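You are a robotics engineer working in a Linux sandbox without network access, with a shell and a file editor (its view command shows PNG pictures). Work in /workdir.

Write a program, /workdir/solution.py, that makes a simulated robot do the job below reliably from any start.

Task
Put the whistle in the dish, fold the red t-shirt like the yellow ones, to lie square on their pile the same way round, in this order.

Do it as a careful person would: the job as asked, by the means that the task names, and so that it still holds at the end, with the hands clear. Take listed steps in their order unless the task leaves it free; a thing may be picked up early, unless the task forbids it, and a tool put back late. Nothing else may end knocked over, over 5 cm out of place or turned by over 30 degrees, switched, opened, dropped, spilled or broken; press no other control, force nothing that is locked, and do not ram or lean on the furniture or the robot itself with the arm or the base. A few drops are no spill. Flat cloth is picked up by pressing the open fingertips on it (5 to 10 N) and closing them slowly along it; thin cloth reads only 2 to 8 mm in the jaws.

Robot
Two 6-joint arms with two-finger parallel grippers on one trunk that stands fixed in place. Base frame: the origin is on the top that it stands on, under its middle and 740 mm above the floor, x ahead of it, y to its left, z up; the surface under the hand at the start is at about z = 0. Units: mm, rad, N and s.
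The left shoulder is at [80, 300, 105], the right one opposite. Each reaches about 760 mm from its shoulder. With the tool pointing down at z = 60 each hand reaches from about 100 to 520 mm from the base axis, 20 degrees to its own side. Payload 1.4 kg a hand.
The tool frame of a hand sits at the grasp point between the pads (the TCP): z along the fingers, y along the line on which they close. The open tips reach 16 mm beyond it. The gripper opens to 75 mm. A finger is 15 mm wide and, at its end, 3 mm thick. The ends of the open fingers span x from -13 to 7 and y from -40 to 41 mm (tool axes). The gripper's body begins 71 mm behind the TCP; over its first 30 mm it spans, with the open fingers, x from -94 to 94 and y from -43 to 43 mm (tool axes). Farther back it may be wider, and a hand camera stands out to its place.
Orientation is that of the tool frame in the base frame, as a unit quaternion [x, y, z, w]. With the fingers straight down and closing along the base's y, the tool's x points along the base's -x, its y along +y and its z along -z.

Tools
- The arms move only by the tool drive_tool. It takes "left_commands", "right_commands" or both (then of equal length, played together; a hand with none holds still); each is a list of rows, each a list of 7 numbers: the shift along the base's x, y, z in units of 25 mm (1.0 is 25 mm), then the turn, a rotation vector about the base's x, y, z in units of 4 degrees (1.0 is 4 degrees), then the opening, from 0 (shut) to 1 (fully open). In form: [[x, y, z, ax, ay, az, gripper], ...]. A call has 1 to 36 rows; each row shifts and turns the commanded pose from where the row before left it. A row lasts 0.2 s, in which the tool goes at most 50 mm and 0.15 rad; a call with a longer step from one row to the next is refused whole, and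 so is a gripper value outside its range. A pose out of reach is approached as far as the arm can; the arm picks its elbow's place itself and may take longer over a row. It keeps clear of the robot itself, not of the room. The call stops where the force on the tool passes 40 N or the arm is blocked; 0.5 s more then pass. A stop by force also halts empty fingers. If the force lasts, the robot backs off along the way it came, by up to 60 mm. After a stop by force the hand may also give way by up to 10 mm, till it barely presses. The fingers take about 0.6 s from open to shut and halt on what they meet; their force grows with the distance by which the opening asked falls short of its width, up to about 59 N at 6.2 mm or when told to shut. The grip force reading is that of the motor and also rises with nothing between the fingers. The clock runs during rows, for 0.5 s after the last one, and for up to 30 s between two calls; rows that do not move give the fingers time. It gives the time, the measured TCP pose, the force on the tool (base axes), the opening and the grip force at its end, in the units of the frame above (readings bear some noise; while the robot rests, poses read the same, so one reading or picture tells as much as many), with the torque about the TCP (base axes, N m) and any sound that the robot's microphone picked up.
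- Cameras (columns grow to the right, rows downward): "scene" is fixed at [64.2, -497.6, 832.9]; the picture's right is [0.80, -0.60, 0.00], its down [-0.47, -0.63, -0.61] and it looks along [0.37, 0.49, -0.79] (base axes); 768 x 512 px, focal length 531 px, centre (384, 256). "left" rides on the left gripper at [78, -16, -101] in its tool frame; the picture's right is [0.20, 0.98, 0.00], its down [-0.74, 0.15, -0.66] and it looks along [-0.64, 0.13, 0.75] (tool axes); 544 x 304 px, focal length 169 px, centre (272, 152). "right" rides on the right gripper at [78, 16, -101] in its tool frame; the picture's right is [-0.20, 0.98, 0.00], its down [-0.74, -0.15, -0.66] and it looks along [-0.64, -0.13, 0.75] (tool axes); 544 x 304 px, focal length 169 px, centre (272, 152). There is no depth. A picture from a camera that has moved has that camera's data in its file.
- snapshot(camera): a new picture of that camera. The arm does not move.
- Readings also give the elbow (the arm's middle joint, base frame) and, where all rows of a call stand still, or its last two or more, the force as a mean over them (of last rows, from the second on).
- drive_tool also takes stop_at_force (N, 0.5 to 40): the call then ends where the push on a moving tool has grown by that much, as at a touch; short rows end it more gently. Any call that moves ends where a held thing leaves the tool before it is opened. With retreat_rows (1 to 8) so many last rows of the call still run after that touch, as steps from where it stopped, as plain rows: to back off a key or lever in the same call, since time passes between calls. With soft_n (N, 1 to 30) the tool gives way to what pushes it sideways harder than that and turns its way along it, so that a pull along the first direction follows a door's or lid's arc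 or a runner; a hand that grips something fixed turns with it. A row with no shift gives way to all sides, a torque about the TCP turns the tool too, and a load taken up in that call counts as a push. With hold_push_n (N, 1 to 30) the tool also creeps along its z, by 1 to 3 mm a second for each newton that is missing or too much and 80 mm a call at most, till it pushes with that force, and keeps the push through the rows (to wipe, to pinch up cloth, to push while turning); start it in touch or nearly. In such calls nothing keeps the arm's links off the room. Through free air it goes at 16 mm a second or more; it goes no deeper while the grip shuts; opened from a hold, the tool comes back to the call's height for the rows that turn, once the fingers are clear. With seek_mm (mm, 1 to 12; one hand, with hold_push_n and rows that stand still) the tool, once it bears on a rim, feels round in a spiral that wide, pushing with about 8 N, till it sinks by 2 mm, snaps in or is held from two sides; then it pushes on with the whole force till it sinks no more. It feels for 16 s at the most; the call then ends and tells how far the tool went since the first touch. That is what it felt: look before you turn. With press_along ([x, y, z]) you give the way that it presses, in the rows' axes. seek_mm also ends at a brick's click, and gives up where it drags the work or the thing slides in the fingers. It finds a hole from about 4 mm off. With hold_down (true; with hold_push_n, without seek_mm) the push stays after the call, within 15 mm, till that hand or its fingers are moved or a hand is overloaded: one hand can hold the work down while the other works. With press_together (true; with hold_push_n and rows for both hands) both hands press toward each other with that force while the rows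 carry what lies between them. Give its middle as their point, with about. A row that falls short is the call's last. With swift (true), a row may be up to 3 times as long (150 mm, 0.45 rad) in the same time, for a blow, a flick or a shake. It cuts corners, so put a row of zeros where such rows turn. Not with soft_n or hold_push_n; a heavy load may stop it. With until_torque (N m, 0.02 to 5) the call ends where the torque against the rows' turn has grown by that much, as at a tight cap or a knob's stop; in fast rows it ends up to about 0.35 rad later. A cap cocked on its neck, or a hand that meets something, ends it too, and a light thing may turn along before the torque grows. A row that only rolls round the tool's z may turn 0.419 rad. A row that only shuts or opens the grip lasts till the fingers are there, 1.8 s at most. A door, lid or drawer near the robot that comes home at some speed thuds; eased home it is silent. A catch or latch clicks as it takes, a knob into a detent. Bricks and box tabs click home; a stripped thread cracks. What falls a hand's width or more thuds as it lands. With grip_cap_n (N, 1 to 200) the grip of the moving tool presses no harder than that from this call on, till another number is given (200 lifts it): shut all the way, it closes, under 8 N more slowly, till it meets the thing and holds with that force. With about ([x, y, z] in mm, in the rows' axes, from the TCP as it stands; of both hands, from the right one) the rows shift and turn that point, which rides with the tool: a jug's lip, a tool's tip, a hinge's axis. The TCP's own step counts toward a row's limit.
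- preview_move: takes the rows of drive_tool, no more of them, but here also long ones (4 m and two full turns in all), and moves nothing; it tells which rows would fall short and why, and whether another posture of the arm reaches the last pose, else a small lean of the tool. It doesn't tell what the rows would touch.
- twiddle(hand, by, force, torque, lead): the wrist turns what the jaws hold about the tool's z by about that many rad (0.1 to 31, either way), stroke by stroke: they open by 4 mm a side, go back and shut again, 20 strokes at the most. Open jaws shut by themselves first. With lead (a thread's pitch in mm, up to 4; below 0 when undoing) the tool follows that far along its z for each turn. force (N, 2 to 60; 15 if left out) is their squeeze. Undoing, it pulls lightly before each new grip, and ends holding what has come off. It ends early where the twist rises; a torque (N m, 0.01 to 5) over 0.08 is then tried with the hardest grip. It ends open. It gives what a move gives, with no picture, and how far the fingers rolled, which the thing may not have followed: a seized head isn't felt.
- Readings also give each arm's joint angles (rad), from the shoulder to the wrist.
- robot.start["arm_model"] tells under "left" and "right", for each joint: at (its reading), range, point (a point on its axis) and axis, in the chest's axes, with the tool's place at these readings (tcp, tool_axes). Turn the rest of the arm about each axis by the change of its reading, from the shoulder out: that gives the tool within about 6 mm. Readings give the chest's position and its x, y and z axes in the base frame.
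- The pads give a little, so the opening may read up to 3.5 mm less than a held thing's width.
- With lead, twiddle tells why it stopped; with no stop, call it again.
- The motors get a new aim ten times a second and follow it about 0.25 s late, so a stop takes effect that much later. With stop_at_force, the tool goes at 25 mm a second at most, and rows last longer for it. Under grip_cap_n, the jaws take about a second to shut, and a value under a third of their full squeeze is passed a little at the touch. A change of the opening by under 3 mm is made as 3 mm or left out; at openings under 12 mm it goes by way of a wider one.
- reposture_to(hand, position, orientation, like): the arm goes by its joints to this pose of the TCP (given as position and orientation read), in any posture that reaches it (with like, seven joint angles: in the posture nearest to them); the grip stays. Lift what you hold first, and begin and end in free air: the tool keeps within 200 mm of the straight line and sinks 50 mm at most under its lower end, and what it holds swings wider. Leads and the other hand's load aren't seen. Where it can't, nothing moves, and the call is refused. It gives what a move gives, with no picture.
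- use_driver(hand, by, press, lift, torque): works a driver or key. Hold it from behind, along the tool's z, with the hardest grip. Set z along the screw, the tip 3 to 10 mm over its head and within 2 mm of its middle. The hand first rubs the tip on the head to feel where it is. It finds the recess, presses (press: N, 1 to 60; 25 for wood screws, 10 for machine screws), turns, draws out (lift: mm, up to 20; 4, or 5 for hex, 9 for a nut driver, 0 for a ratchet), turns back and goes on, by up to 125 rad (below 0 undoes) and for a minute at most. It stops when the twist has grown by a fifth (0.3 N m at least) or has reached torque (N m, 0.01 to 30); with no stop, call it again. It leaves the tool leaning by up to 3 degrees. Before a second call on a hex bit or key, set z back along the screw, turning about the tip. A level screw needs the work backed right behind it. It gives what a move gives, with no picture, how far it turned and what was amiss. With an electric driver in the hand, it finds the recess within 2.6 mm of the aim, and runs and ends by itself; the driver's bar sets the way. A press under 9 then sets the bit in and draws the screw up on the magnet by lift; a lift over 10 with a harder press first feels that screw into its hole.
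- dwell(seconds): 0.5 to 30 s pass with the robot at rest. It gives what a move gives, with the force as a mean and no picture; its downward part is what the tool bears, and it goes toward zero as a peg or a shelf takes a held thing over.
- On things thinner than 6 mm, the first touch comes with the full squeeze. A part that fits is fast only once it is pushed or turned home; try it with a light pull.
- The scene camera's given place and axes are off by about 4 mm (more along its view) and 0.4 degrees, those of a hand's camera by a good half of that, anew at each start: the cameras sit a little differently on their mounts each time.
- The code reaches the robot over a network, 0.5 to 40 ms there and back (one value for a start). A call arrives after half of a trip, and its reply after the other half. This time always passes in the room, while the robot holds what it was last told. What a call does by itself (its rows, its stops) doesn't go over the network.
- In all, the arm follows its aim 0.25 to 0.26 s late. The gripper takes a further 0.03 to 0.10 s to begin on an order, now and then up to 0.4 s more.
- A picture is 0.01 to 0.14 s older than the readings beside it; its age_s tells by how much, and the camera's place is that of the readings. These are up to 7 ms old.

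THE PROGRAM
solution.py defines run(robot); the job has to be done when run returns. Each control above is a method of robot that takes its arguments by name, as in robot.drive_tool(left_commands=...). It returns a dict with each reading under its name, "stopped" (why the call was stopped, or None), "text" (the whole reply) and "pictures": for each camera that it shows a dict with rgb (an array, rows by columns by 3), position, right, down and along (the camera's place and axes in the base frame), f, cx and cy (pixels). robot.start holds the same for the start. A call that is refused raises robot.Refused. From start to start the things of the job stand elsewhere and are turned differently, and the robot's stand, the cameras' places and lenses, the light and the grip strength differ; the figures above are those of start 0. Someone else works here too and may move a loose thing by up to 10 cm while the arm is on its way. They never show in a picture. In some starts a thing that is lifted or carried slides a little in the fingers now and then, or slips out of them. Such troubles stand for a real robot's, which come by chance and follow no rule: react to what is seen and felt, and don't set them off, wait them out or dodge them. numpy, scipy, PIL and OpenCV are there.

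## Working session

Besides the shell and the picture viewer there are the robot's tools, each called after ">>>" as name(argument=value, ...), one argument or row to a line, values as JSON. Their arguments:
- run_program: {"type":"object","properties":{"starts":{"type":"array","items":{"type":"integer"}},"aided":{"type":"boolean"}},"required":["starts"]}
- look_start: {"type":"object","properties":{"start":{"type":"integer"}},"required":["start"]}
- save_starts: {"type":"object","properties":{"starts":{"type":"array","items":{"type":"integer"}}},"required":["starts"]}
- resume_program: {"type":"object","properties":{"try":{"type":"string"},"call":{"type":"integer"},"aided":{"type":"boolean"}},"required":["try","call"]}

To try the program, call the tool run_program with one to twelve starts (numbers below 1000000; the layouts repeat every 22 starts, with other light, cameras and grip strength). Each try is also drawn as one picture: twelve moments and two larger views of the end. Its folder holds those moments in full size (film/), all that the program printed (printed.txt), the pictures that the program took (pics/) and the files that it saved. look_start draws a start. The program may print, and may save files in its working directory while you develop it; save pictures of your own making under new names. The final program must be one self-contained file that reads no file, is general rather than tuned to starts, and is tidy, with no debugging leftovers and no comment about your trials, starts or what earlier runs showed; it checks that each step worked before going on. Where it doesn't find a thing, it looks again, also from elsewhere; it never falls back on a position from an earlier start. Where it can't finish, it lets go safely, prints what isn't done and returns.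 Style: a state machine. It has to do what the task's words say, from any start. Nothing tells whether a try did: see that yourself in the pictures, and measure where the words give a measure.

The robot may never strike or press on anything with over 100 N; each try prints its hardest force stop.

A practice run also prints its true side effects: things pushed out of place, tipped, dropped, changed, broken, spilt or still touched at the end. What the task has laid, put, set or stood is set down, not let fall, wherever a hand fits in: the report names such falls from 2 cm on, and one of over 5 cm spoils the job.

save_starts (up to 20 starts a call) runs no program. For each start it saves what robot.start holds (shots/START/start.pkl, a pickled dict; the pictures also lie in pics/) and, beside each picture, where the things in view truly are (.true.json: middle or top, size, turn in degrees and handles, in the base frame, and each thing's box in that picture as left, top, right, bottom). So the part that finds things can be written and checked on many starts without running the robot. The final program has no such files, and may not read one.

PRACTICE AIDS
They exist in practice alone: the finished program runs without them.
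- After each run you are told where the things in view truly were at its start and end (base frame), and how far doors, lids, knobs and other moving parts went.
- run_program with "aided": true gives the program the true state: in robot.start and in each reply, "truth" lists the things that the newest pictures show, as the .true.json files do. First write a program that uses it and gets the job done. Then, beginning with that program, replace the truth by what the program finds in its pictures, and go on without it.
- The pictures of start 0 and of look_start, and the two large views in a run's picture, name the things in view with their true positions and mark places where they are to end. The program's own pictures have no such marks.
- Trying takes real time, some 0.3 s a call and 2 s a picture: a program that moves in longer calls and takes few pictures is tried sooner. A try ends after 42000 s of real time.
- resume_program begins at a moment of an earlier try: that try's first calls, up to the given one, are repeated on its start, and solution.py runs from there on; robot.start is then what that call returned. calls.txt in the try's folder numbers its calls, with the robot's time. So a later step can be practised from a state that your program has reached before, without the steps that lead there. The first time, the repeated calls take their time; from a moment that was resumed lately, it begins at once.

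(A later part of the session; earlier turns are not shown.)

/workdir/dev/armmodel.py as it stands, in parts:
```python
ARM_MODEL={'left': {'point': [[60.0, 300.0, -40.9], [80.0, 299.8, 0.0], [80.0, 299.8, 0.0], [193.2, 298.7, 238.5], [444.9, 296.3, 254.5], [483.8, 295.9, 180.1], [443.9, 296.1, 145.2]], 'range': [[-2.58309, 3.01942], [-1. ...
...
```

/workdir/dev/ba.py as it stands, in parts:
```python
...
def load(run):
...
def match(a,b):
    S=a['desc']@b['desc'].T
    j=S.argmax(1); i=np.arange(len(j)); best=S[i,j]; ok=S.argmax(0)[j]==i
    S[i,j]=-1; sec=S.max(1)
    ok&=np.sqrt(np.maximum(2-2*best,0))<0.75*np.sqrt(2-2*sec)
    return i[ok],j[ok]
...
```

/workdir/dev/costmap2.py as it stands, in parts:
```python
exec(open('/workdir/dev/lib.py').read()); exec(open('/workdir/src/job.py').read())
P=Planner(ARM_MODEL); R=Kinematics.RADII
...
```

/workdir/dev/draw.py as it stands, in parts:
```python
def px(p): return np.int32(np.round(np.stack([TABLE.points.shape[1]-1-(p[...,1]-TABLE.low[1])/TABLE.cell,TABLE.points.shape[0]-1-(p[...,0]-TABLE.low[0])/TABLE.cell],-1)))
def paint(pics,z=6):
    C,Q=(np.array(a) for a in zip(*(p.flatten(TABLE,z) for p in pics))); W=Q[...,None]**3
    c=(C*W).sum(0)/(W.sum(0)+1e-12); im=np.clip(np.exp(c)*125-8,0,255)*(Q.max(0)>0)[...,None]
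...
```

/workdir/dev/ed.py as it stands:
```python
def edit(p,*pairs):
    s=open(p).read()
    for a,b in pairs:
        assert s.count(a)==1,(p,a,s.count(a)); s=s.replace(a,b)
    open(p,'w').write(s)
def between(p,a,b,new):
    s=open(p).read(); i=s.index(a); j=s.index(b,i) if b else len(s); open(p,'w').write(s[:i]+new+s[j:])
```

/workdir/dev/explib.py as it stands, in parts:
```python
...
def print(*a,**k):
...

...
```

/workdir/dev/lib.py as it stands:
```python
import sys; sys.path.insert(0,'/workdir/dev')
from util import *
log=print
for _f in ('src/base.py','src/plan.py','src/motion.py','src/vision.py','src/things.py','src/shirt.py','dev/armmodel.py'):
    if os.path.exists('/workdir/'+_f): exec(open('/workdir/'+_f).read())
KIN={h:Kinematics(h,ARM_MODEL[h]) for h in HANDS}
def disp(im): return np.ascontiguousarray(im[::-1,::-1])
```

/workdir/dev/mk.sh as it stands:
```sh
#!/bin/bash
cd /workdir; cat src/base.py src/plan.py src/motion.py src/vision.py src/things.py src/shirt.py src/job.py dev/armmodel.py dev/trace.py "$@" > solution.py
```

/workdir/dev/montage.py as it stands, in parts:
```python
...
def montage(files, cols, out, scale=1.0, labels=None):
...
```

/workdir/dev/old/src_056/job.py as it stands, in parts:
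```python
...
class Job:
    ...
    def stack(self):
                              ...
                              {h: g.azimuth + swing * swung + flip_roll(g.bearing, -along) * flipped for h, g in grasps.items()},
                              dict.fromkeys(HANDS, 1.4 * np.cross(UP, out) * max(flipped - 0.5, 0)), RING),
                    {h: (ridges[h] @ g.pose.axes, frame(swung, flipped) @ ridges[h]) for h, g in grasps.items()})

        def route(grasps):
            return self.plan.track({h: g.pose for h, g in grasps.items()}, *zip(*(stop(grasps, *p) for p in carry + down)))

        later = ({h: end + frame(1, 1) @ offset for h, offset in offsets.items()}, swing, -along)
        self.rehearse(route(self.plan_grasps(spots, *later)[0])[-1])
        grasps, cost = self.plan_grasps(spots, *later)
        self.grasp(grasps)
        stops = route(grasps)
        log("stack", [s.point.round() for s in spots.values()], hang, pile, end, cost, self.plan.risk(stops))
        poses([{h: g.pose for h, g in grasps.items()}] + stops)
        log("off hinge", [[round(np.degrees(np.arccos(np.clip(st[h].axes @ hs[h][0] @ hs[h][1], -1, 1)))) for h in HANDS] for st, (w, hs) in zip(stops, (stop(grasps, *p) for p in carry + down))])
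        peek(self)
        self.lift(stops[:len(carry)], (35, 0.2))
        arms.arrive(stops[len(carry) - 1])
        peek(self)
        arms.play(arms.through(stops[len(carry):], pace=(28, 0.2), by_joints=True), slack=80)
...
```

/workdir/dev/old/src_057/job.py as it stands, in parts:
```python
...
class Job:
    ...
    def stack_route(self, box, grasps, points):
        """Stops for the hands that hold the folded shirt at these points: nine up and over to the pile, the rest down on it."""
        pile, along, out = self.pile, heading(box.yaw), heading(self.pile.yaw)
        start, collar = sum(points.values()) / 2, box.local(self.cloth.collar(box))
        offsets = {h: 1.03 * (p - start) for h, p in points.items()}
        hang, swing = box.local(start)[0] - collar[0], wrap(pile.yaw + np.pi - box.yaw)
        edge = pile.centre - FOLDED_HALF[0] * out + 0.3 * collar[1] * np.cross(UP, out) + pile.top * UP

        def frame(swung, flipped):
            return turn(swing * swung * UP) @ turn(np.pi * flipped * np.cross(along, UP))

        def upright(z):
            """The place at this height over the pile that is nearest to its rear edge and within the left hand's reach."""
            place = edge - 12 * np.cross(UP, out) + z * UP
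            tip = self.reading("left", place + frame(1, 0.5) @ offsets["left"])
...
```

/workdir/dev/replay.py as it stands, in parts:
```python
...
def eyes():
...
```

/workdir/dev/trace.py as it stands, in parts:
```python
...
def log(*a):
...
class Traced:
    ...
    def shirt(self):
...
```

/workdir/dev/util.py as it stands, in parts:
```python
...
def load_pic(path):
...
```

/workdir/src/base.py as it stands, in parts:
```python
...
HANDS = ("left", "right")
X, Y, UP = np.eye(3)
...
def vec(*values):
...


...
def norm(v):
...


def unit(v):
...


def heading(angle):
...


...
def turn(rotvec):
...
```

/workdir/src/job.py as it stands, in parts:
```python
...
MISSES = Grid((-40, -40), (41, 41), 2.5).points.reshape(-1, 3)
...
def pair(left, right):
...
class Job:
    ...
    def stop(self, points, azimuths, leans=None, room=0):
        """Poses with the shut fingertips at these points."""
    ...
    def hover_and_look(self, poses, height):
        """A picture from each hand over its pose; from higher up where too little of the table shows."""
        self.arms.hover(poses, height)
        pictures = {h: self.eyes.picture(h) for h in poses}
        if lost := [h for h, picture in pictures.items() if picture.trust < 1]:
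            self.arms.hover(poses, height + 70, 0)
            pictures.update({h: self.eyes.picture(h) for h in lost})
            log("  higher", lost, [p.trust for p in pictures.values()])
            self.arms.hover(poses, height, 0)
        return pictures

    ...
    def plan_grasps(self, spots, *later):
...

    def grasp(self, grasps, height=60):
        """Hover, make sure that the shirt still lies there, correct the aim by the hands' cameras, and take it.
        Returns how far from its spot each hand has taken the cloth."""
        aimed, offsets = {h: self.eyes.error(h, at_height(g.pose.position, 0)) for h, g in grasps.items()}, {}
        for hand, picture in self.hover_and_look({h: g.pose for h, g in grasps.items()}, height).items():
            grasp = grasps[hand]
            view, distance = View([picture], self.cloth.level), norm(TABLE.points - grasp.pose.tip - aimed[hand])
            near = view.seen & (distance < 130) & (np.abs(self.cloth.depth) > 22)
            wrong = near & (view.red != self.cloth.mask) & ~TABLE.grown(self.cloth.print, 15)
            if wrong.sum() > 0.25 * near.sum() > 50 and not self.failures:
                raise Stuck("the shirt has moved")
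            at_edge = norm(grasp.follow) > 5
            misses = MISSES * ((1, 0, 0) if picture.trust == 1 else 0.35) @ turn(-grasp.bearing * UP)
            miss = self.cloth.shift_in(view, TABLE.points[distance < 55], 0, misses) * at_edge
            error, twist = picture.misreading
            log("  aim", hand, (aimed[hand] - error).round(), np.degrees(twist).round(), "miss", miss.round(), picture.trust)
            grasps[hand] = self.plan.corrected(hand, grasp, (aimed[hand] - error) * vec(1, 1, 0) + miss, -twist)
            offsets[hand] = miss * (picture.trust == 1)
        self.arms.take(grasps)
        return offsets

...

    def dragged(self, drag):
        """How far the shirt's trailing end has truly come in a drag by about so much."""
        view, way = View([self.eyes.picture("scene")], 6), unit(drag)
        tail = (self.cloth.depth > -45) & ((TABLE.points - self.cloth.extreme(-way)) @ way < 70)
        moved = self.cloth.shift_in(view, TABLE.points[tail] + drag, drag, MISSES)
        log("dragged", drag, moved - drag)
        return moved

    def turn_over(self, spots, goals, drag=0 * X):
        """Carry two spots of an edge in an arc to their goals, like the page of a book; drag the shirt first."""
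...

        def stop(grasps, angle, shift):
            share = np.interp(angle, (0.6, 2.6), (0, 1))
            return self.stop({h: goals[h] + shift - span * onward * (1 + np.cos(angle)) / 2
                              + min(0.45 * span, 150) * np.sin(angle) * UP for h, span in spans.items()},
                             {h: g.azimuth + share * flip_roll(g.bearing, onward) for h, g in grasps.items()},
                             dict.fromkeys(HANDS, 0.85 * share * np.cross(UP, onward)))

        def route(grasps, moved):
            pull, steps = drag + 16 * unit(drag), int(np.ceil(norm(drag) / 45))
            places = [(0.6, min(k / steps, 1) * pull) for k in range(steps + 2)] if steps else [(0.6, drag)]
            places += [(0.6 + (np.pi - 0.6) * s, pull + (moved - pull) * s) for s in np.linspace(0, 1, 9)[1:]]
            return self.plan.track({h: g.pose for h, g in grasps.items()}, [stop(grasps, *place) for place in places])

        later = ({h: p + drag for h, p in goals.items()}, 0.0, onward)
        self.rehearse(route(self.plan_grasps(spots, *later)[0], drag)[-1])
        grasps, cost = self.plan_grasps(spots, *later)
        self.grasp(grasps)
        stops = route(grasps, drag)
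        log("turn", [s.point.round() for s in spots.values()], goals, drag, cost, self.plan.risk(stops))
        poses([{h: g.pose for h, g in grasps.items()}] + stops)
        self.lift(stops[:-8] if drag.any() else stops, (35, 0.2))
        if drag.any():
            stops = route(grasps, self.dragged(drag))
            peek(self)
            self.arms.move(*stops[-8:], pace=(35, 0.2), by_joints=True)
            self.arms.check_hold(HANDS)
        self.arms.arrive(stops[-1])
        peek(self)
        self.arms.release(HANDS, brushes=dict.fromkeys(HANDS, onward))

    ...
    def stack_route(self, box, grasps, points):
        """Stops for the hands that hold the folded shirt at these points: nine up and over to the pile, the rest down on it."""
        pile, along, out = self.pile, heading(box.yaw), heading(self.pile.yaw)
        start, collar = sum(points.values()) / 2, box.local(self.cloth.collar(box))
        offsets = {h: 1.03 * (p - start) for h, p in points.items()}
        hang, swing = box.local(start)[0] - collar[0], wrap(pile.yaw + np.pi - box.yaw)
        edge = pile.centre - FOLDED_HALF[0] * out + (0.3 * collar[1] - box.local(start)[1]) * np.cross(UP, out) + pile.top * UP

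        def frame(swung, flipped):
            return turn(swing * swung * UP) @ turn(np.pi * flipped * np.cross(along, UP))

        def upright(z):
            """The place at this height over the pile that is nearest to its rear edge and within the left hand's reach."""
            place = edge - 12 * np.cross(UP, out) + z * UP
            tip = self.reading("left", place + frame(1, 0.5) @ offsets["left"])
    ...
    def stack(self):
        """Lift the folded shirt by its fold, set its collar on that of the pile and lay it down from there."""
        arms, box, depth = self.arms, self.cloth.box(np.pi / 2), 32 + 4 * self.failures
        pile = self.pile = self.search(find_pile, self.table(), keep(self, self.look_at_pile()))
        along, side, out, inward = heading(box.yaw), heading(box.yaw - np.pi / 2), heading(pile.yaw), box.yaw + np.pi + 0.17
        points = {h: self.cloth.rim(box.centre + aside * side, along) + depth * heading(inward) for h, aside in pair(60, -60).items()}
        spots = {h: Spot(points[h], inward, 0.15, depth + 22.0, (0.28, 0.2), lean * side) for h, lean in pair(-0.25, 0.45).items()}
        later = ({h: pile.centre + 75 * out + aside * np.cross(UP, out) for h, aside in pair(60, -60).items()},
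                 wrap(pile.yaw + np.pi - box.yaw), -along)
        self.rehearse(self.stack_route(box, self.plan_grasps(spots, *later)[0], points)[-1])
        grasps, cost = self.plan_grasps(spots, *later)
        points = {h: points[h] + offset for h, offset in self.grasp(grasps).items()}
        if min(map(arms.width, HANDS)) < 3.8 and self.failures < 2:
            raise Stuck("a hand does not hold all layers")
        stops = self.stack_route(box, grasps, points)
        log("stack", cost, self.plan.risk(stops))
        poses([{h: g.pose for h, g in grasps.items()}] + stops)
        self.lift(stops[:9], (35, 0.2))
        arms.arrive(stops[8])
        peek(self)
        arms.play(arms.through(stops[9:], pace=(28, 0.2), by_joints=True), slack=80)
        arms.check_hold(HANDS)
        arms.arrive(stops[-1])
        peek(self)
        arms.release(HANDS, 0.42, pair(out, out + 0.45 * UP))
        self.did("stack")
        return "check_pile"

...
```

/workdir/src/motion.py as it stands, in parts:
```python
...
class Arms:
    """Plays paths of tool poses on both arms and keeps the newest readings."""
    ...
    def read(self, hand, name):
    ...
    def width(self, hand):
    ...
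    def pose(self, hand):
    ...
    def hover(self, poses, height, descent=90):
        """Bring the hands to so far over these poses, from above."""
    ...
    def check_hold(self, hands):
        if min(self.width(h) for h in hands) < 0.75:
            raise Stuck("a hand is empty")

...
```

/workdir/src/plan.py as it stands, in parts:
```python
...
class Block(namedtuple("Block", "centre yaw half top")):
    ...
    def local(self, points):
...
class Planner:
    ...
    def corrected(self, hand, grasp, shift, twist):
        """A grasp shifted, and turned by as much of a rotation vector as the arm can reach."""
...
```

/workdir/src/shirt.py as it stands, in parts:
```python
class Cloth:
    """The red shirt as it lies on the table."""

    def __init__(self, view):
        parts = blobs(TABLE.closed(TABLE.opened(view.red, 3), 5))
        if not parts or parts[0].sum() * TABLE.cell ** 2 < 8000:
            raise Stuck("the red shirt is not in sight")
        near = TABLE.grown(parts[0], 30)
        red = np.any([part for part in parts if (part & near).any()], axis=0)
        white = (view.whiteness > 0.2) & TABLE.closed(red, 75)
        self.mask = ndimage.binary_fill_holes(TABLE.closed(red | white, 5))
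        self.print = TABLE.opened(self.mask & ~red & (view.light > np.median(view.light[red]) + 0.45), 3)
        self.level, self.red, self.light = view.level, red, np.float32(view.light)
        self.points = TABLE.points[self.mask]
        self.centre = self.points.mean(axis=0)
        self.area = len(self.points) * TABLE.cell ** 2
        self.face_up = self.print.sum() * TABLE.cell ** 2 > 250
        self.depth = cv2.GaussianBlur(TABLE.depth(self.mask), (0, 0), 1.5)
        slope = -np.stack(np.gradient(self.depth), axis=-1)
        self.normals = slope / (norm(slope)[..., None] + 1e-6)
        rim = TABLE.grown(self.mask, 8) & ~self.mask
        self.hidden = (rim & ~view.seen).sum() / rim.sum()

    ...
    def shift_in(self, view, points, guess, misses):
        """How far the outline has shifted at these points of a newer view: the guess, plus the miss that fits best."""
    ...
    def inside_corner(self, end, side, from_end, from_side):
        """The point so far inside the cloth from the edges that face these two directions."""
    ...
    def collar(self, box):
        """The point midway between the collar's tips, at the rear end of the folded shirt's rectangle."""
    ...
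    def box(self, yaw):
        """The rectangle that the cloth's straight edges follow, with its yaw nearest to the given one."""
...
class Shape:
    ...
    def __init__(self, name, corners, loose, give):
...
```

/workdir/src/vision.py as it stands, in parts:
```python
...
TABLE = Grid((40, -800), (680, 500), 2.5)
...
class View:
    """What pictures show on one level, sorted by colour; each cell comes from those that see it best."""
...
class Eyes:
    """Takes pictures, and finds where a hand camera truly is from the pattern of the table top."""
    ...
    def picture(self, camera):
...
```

```bash
cd /workdir; python3 - <<'E'
import glob,re,collections
# low widths and the open-width offset per start and hand
for f in sorted(glob.glob('runs/05[0-9]*/log.txt')+glob.glob('runs/060*/log.txt')):
    T=open(f).read()
    for h in 'lr':
        W=[(float(w),int(g)) for w,g in re.findall(r'\| '+h+r' \[[^\]]*\] F\[[^\]]*\] w([\d.]+) g(\d+)',T)]
        lo=[w for w in W if w[0]<1.8]
        if lo: print(f[5:17],h,lo[:12])
E
```

```text
053_start154 r [(1.6, 59), (1.6, 59), (1.4, 59), (1.4, 59), (1.4, 59), (1.7, 59), (1.7, 59), (1.7, 59), (1.7, 60), (1.4, 1), (0.0, 45), (0.0, 45)]
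053_start157 r [(0.0, 39), (0.0, 40), (1.6, 49), (1.6, 49)]
053_start158 l [(1.4, 58), (1.4, 58), (1.4, 58), (1.4, 57), (1.4, 58)]
053_start158 r [(1.7, 58), (1.7, 58), (1.7, 58), (1.7, 58), (1.7, 58), (1.7, 58), (1.7, 58), (1.5, 58)]
053_start160 l [(0.0, 41), (0.0, 39)]
053_start162 r [(0.0, 42)]
053_start163 l [(1.5, 53), (1.5, 53), (1.3, 53), (1.3, 53), (1.3, 53), (1.3, 53)]
053_start163 r [(1.6, 53), (1.6, 53), (1.6, 53), (1.6, 53), (1.6, 53), (1.6, 54), (1.6, 52)]
053_start164 l [(0.6, 1), (0.3, 0), (0.0, 45)]
053_start165 l [(0.0, 39), (0.0, 40)]
053_start167 l [(0.0, 38), (1.7, 56), (1.7, 57), (1.7, 56), (1.7, 56)]
053_start167 r [(1.7, 56), (1.4, 57), (1.4, 56), (1.4, 56), (1.4, 56)]
053_start169 l [(1.4, 50), (1.4, 52), (1.4, 51), (1.4, 52), (1.4, 51)]
053_start174 r [(1.6, 54), (1.6, 54), (1.6, 54), (1.6, 54), (1.6, 54), (1.6, 54), (1.6, 54)]
054_start176 l [(0.0, 45)]
054_start176 r [(0.0, 43), (0.0, 43)]
054_start177 l [(1.5, 56), (1.5, 56), (1.5, 56), (1.5, 56)]
054_start181 r [(1.6, 58), (1.6, 58), (1.5, 58), (1.5, 58)]
054_start188 r [(1.3, 54), (1.3, 54), (1.3, 54), (1.0, 55), (0.0, 41)]
054_start190 l [(1.0, 59), (1.0, 60), (1.0, 60), (1.0, 60), (1.0, 60), (1.0, 60)]
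055_start198 l [(0.0, 46)]
055_start201 l [(0.0, 40), (0.0, 1)]
055_start201 r [(1.5, 52), (1.5, 52), (1.4, 52), (1.3, 52)]
055_start202 r [(1.4, 58), (1.4, 57)]
055_start206 l [(0.0, 37)]
055_start206 r [(0.6, 0)]
055_start207 l [(0.0, 41), (0.0, 32), (0.0, 41), (0.0, 9)]
055_start208 r [(0.0, 42), (1.6, 59), (1.6, 59), (1.6, 59), (1.6, 59), (1.6, 59)]
056_start211 r [(1.7, 56), (1.7, 56), (1.7, 56), (1.7, 2), (0.0, 44), (0.0, 43), (1.3, 56), (1.2, 56), (1.2, 56)]
056_start212 r [(0.0, 46), (1.2, 60), (1.2, 60)]
056_start213 l [(1.5, 51), (1.5, 51), (1.5, 51), (1.5, 51), (1.5, 51), (0.0, 36), (1.5, 51), (1.5, 51), (1.5, 51), (1.5, 50), (1.5, 51), (1.5, 51)]
056_start213 r [(0.3, 0), (0.0, 38), (1.5, 52), (1.5, 51), (1.5, 51), (1.5, 52), (1.5, 51), (1.5, 51)]
056_start214 l [(0.0, 53)]
056_start214 r [(0.0, 46), (1.7, 59), (1.7, 59), (1.3, 59), (1.3, 59)]
056_start215 r [(1.4, 53), (1.2, 53), (1.2, 53), (1.2, 53), (0.0, 1)]
056_start216 r [(1.5, 55), (1.5, 2), (0.7, 0), (0.7, 0)]
056_start217 r [(0.0, 0)]
056_start218 r [(1.6, 54), (1.6, 54), (1.6, 55), (1.6, 54), (1.6, 55), (0.0, 22)]
056_start219 r [(1.0, 0), (0.0, 39), (1.3, 51), (1.3, 51), (1.3, 51)]
056_start223 r [(0.0, 40), (0.0, 40)]
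056_start229 l [(0.0, 41), (0.0, 41), (1.7, 53), (1.7, 52), (1.5, 53), (1.3, 53), (1.3, 52), (1.3, 52), (1.7, 53), (1.7, 53), (1.5, 53), (1.5, 53)]
056_start229 r [(1.7, 53), (1.5, 53), (1.5, 53), (1.5, 53), (1.1, 53), (1.1, 53)]
057_start230 r [(1.6, 60), (1.6, 59), (1.6, 59), (1.6, 59)]
057_start231 l [(1.7, 51), (0.0, 37)]
057_start232 r [(1.7, 54), (1.7, 54)]
057_start234 r [(0.0, 46)]
057_start235 r [(1.7, 51), (1.7, 51)]
057_start236 l [(1.7, 59), (1.7, 59), (1.4, 59), (1.4, 59)]
057_start236 r [(1.0, 59), (0.0, 46)]
057_start239 l [(0.0, 21)]
057_start240 l [(0.0, 42)]
057_start241 l [(1.4, 51)]
058_start231 l [(0.0, 29)]
058_start231 r [(0.0, 34)]
058_start234 l [(0.0, 46)]
058_start234 r [(0.0, 44)]
058_start235 l [(0.0, 35)]
058_start235 r [(0.0, 38)]
058_start236 l [(0.0, 44)]
058_start236 r [(0.0, 42)]
058_start237 l [(0.0, 41)]
058_start237 r [(0.0, 41)]
058_start240 l [(0.0, 42)]
058_start240 r [(0.0, 40)]
059_start242 l [(0.0, 44), (1.7, 59), (1.7, 60), (1.7, 58), (1.7, 59), (1.7, 59), (1.7, 60)]
059_start245 r [(0.0, 40)]
059_start246 l [(0.0, 39)]
059_start246 r [(1.5, 59), (1.5, 58), (1.5, 58), (1.3, 58), (1.3, 58), (1.3, 58), (0.0, 44), (1.5, 58), (1.5, 58), (1.5, 58), (1.5, 58), (1.5, 58)]
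059_start247 l [(0.0, 45)]
059_start247 r [(0.7, 58), (0.0, 44), (0.0, 44)]
059_start248 l [(1.7, 53), (1.7, 53), (1.7, 53), (1.7, 53), (1.7, 53), (1.7, 53), (1.7, 53)]
059_start248 r [(1.7, 53), (1.7, 53), (1.7, 53), (1.7, 53), (1.7, 1), (0.0, 41), (0.0, 41), (1.7, 53), (1.4, 53), (1.4, 53), (1.4, 53), (1.4, 53)]
059_start250 l [(0.0, 20)]
059_start250 r [(0.0, 40)]
059_start253 r [(1.5, 51), (1.5, 51), (1.5, 51), (1.5, 51), (1.5, 51), (1.5, 51)]
060_start254 l [(0.0, 18), (1.6, 54), (1.6, 54), (1.6, 54), (1.6, 54)]
060_start254 r [(1.6, 54), (1.6, 54), (1.6, 54), (1.6, 55)]
060_start255 l [(0.7, 0), (0.0, 43)]
060_start256 r [(1.6, 60), (1.6, 60), (1.6, 60), (1.4, 60), (1.4, 60)]
060_start257 l [(0.0, 20)]
060_start257 r [(1.5, 51), (1.5, 51), (1.5, 51), (1.5, 51), (0.0, 3)]
060_start258 l [(0.8, 0)]
060_start258 r [(1.5, 59), (1.5, 59), (1.5, 59), (1.5, 60), (1.5, 59), (1.5, 59), (1.5, 59)]
060_start259 l [(0.0, 19)]
060_start259 r [(1.7, 53), (1.4, 53), (1.4, 53), (0.0, 2), (1.4, 0), (0.0, 40), (0.0, 41)]
060_start260 l [(0.0, 19)]
060_start263 r [(1.7, 51), (1.5, 51), (1.5, 51), (1.5, 51), (1.5, 51)]
060_start267 r [(1.6, 52), (1.6, 52), (1.6, 52), (1.6, 52), (1.4, 36), (1.4, 36), (1.2, 35), (1.2, 34)]
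060_start273 l [(0.8, 1), (0.8, 0), (0.8, 0), (0.8, 0)]
```

```bash
cd /workdir; cat > /tmp/e.py <<'E'
from ed import *
edit('src/motion.py',('''        if min(self.width(h) for h in hands) < 0.75:
''','''        if any(self.width(h) < (0.6 if self.read(h, "grip_force") > 4 else 2) for h in hands):
'''))
edit('src/job.py',
('''        """A picture from each hand over its pose; from higher up where too little of the table shows."""
''','''        """A picture from each hand over its pose. One that sees too little of the table takes its bearings from higher up."""
'''),
('''            self.arms.hover(poses, height + 70, 0)
            pictures.update({h: self.eyes.picture(h) for h in lost})
            log("  higher", lost, [p.trust for p in pictures.values()])
            self.arms.hover(poses, height, 0)
''','''            for higher in (70, 0):
                self.arms.hover(poses, height + higher, 0)
                pictures.update({h: self.eyes.picture(h) for h in lost})
                log("  higher", higher, lost, [p.trust for p in pictures.values()])
'''),
('''    def grasp(self, grasps, height=60):
        """Hover, make sure that the shirt still lies there, correct the aim by the hands' cameras, and take it.
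        Returns how far from its spot each hand has taken the cloth."""
''','''    def grasp(self, grasps, height=60, gauges=()):
        """Hover, make sure that the shirt still lies there, correct the aim by the hands' cameras, and take it.
        A hand's gauge tells from its view how far its spot is off. Returns how far each hand's aim was corrected."""
'''),
('''            at_edge = norm(grasp.follow) > 5
            misses = MISSES * ((1, 0, 0) if picture.trust == 1 else 0.35) @ turn(-grasp.bearing * UP)
            miss = self.cloth.shift_in(view, TABLE.points[distance < 55], 0, misses) * at_edge
''','''            at_edge = norm(grasp.follow) > 5
            misses = at_edge * MISSES * ((1, 0, 0) if picture.trust == 1 else 0.35) @ turn(-grasp.bearing * UP)
            miss = gauges[hand](view) if hand in gauges else self.cloth.shift_in(view, TABLE.points[distance < 55], 0, misses)
'''),
('''            offsets[hand] = miss * (picture.trust == 1)
''','''            offsets[hand] = miss
'''),
('''    def dragged(self, drag):
        """How far the shirt's trailing end has truly come in a drag by about so much."""
''','''    def dragged(self, drag, points):
        """How far points of the shirt's trailing end have truly come in a drag by about so much. It turns as it strays aside."""
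'''),
('''        log("dragged", drag, moved - drag)
        return moved
''','''        log("dragged", drag, moved - drag)
        middle, angle = sum(points.values()) / 2, 0.03 + 0.003 * (moved - drag) @ np.cross(way, UP)
        return {h: moved + angle * np.cross(UP, p - middle) for h, p in points.items()}
'''),
('''        def stop(grasps, angle, shift):
            share = np.interp(angle, (0.6, 2.6), (0, 1))
            return self.stop({h: goals[h] + shift - span''','''        def stop(grasps, angle, shifts):
            share = np.interp(angle, (0.6, 2.6), (0, 1))
            return self.stop({h: goals[h] + shifts[h] - span'''),
('''        def route(grasps, moved):
            pull, steps = drag + 16 * unit(drag), int(np.ceil(norm(drag) / 45))
            places = [(0.6, min(k / steps, 1) * pull) for k in range(steps + 2)] if steps else [(0.6, drag)]
            places += [(0.6 + (np.pi - 0.6) * s, pull + (moved - pull) * s) for s in np.linspace(0, 1, 9)[1:]]
''','''        def route(grasps, moved=pair(drag, drag)):
            pull, steps = drag + 16 * unit(drag), int(np.ceil(norm(drag) / 45))
            pulls = [min(k / steps, 1) * pull for k in range(steps + 2)] if steps else [drag]
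            places = [(0.6, pair(shift, shift)) for shift in pulls]
            places += [(0.6 + (np.pi - 0.6) * s, {h: pull + (moved[h] - pull) * s for h in HANDS}) for s in np.linspace(0, 1, 9)[1:]]
'''),
('route(self.plan_grasps(spots, *later)[0], drag)[-1]','route(self.plan_grasps(spots, *later)[0])[-1]'),
('stops = route(grasps, drag)','stops = route(grasps)'),
('self.dragged(drag))','self.dragged(drag, goals))'),
('(0.3 * collar[1] - box.local(start)[1]) * np.cross(UP, out)','0.3 * collar[1] * np.cross(UP, out)'),
('''        points = {h: points[h] + offset for h, offset in self.grasp(grasps).items()}
        if min(map(arms.width, HANDS)) < 3.8''','''        gauges = {"right": lambda view: np.clip(Cloth(view).inside_corner(along, -side, depth + 3, 40) - points["right"], -25, 25)}
        points = {h: points[h] + offset for h, offset in self.grasp(grasps, 60, gauges).items()}
        if min(map(arms.width, HANDS)) < 4.2'''),
)
E
PYTHONPATH=dev python3 /tmp/e.py
cat > dev/gauge.py <<'E'
exec(open('/workdir/dev/lib.py').read())
import re,time
for d in [d for r in sys.argv[1].split(',') for d in sorted(glob.glob(f'/workdir/runs/{r}_start*'))]:
    T=open(d+'/log.txt').read(); parts=T.split('STATE stack'); F=[f for f in sorted(glob.glob(d+'/pics/*.png')) if '/000_' not in f]
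    for i,part in enumerate(parts[1:]):
        if 'ON PILE' not in part.split('STATE inspect')[0]: continue
        pre=part.split('\nstack ')[0]; h='right'
        bx=[float(v) for v in re.findall(r'squared <(.*?),(.*?) (.*?)d (.*?)x(.*?)>',parts[i])[-1]]
        yaw=np.radians(bx[2]); side=heading(yaw-np.pi/2); along=heading(yaw)
        k=int(re.findall(r'snap (\d+) '+h,pre.split('rehearse')[-1])[0]); c=load_pic(F[k-1]); st=json.load(open(f'{d}/state_{k:03d}.json'))
        class R: start={**st,'arm_model':ARM_MODEL}; snapshot=staticmethod(lambda camera:{'pictures':{camera:c}})
        arms=Arms(R); eyes=Eyes(arms); eyes.neutral=pickle.load(open(sorted(glob.glob(d+'/peek_*'))[0],'rb'))['neutral']; p=eyes.picture(h)
        rows=[l for l in pre.split('\n') if re.match(r'\[\d+\] w',l)][-2:]
        P=[(vec(*eval(p_)),float(w)) for l in rows for p_,w in re.findall(r'\| r (\[.*?\]) F\[.*?\] w([\d.]+)',l)]; A=arms.pose(h).axes
        inner=P[0][0]+16*A[:,2]-P[0][1]/2*A[:,1]; t=time.time()
        C=Cloth(View([p],6)); q=C.inside_corner(along,-side,35,40); pts=np.array(eval(re.findall(r'route (\[\[.*?\]\])',part)[0]))
        print(d[-12:],'area %.0f'%C.area,'vs inner: deeper %3.0f ahead %3.0f'%(-(q-inner)@along,(q-inner)@side),'| vs spot %3.0f %3.0f'%(-(q-pts[1])@along,(q-pts[1])@side),'w',P[1][1],'%.2f s'%(time.time()-t))
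E
python3 dev/gauge.py 057,059,060
```

```text
057_start230 area 18294 vs inner: deeper   3 ahead  10 | vs spot -20  24 w 6.6 0.05 s
057_start230 area 29975 vs inner: deeper   4 ahead  -4 | vs spot -18  10 w 6.2 0.04 s
057_start231 area 31519 vs inner: deeper   3 ahead  19 | vs spot  13  24 w 8.1 0.04 s
057_start232 area 41825 vs inner: deeper   7 ahead   3 | vs spot   9  20 w 4.6 0.04 s
057_start232 area 39925 vs inner: deeper   5 ahead  -1 | vs spot  19   5 w 7.6 0.04 s
057_start233 area 34950 vs inner: deeper  10 ahead   0 | vs spot  21 -13 w 7.0 0.04 s
057_start234 area 36712 vs inner: deeper   3 ahead   4 | vs spot  16 -12 w 6.0 0.04 s
057_start235 area 31312 vs inner: deeper  -1 ahead  15 | vs spot  13  31 w 6.3 0.04 s
057_start236 area 29525 vs inner: deeper   5 ahead  -2 | vs spot  22  24 w 5.8 0.04 s
057_start237 area 28988 vs inner: deeper  -0 ahead   0 | vs spot  28  25 w 7.9 0.04 s
057_start238 area 19331 vs inner: deeper   7 ahead  13 | vs spot   8   5 w 7.2 0.04 s
057_start238 area 19581 vs inner: deeper  16 ahead  16 | vs spot  17   8 w 6.6 0.04 s
057_start239 area 33412 vs inner: deeper  -1 ahead   9 | vs spot  21  22 w 7.2 0.04 s
057_start240 area 28700 vs inner: deeper -12 ahead  26 | vs spot -11  29 w 7.3 0.04 s
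057_start241 area 22219 vs inner: deeper   2 ahead  -1 | vs spot  17   7 w 8.8 0.04 s
059_start242 area 36838 vs inner: deeper  -1 ahead  -2 | vs spot -14 -10 w 7.0 0.04 s
059_start243 area 30350 vs inner: deeper  -6 ahead  -5 | vs spot -40 -16 w 7.2 0.04 s
059_start244 area 27231 vs inner: deeper  -8 ahead  12 | vs spot -17  -3 w 7.8 0.04 s
059_start245 area 37306 vs inner: deeper  12 ahead   2 | vs spot  19  40 w 4.5 0.04 s
059_start246 area 31488 vs inner: deeper  13 ahead -16 | vs spot  31   2 w 7.5 0.04 s
059_start248 area 9775 vs inner: deeper  -1 ahead  12 | vs spot  23  25 w 6.8 0.04 s
059_start250 area 14800 vs inner: deeper  -6 ahead  10 | vs spot   0   4 w 6.9 0.04 s
059_start251 area 19631 vs inner: deeper  -2 ahead   3 | vs spot -16  11 w 7.2 0.04 s
059_start252 area 14388 vs inner: deeper  -0 ahead   0 | vs spot   1  18 w 7.8 0.04 s
059_start253 area 21981 vs inner: deeper   4 ahead  -2 | vs spot  11  15 w 6.6 0.04 sTraceback (most recent call last):
  File "/workdir/dev/gauge.py", line 16, in <module>
    C=Cloth(View([p],6)); q=C.inside_corner(along,-side,35,40); pts=np.array(eval(re.findall(r'route (\[\[.*?\]\])',part)[0]))
  File "<string>", line 9, in __init__
Stuck: the red shirt is not in sight
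```

```bash
cd /workdir; cat > /tmp/e.py <<'E'
from ed import *
edit('src/shirt.py',('def __init__(self, view):','def __init__(self, view, least_area=8000):'),('TABLE.cell ** 2 < 8000:','TABLE.cell ** 2 < least_area:'))
edit('dev/gauge.py',('C=Cloth(View([p],6))','V=View([p],6); C=Cloth(V,500)'),("import re,time","import re,time; exec(open('/workdir/dev/draw.py').read()); ims=[]"),
("(time.time()-t))","""(time.time()-t))
        im=paint([p]); a,b=px(inner); cv2.circle(im,px(q).tolist(),1,(0,255,0),-1); cv2.circle(im,px(inner).tolist(),1,(255,255,0),-1); im=cv2.resize(np.pad(im,((40,40),(40,40),(0,0)))[b:b+80,a:a+80],None,fx=3,fy=3); cv2.putText(im,d[-3:],(3,14),0,.5,(0,255,255),1); ims.append(im)
montage(ims,6,'/workdir/dev/m0.png')"""))
E
PYTHONPATH=dev python3 /tmp/e.py; python3 dev/gauge.py 059,060 | tail -11
```

```text
059_start242 area 36838 vs inner: deeper  -1 ahead  -2 | vs spot -14 -10 w 7.0 0.04 s
059_start243 area 30350 vs inner: deeper  -6 ahead  -5 | vs spot -40 -16 w 7.2 0.04 s
059_start244 area 27231 vs inner: deeper  -8 ahead  12 | vs spot -17  -3 w 7.8 0.04 s
059_start245 area 37306 vs inner: deeper  12 ahead   2 | vs spot  19  40 w 4.5 0.04 s
059_start246 area 31488 vs inner: deeper  13 ahead -16 | vs spot  31   2 w 7.5 0.04 s
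059_start248 area 9775 vs inner: deeper  -1 ahead  12 | vs spot  23  25 w 6.8 0.04 s
059_start250 area 14800 vs inner: deeper  -6 ahead  10 | vs spot   0   4 w 6.9 0.04 s
059_start251 area 19631 vs inner: deeper  -2 ahead   3 | vs spot -16  11 w 7.2 0.04 s
059_start252 area 14388 vs inner: deeper  -0 ahead   0 | vs spot   1  18 w 7.8 0.04 s
059_start253 area 21981 vs inner: deeper   4 ahead  -2 | vs spot  11  15 w 6.6 0.04 sTraceback (most recent call last):
  File "/workdir/dev/gauge.py", line 16, in <module>
    V=View([p],6); C=Cloth(V,500); q=C.inside_corner(along,-side,35,40); pts=np.array(eval(re.findall(r'route (\[\[.*?\]\])',part)[0]))
                     ~~~~~^^^^^^^
  File "<string>", line 9, in __init__
Stuck: the red shirt is not in sight
```

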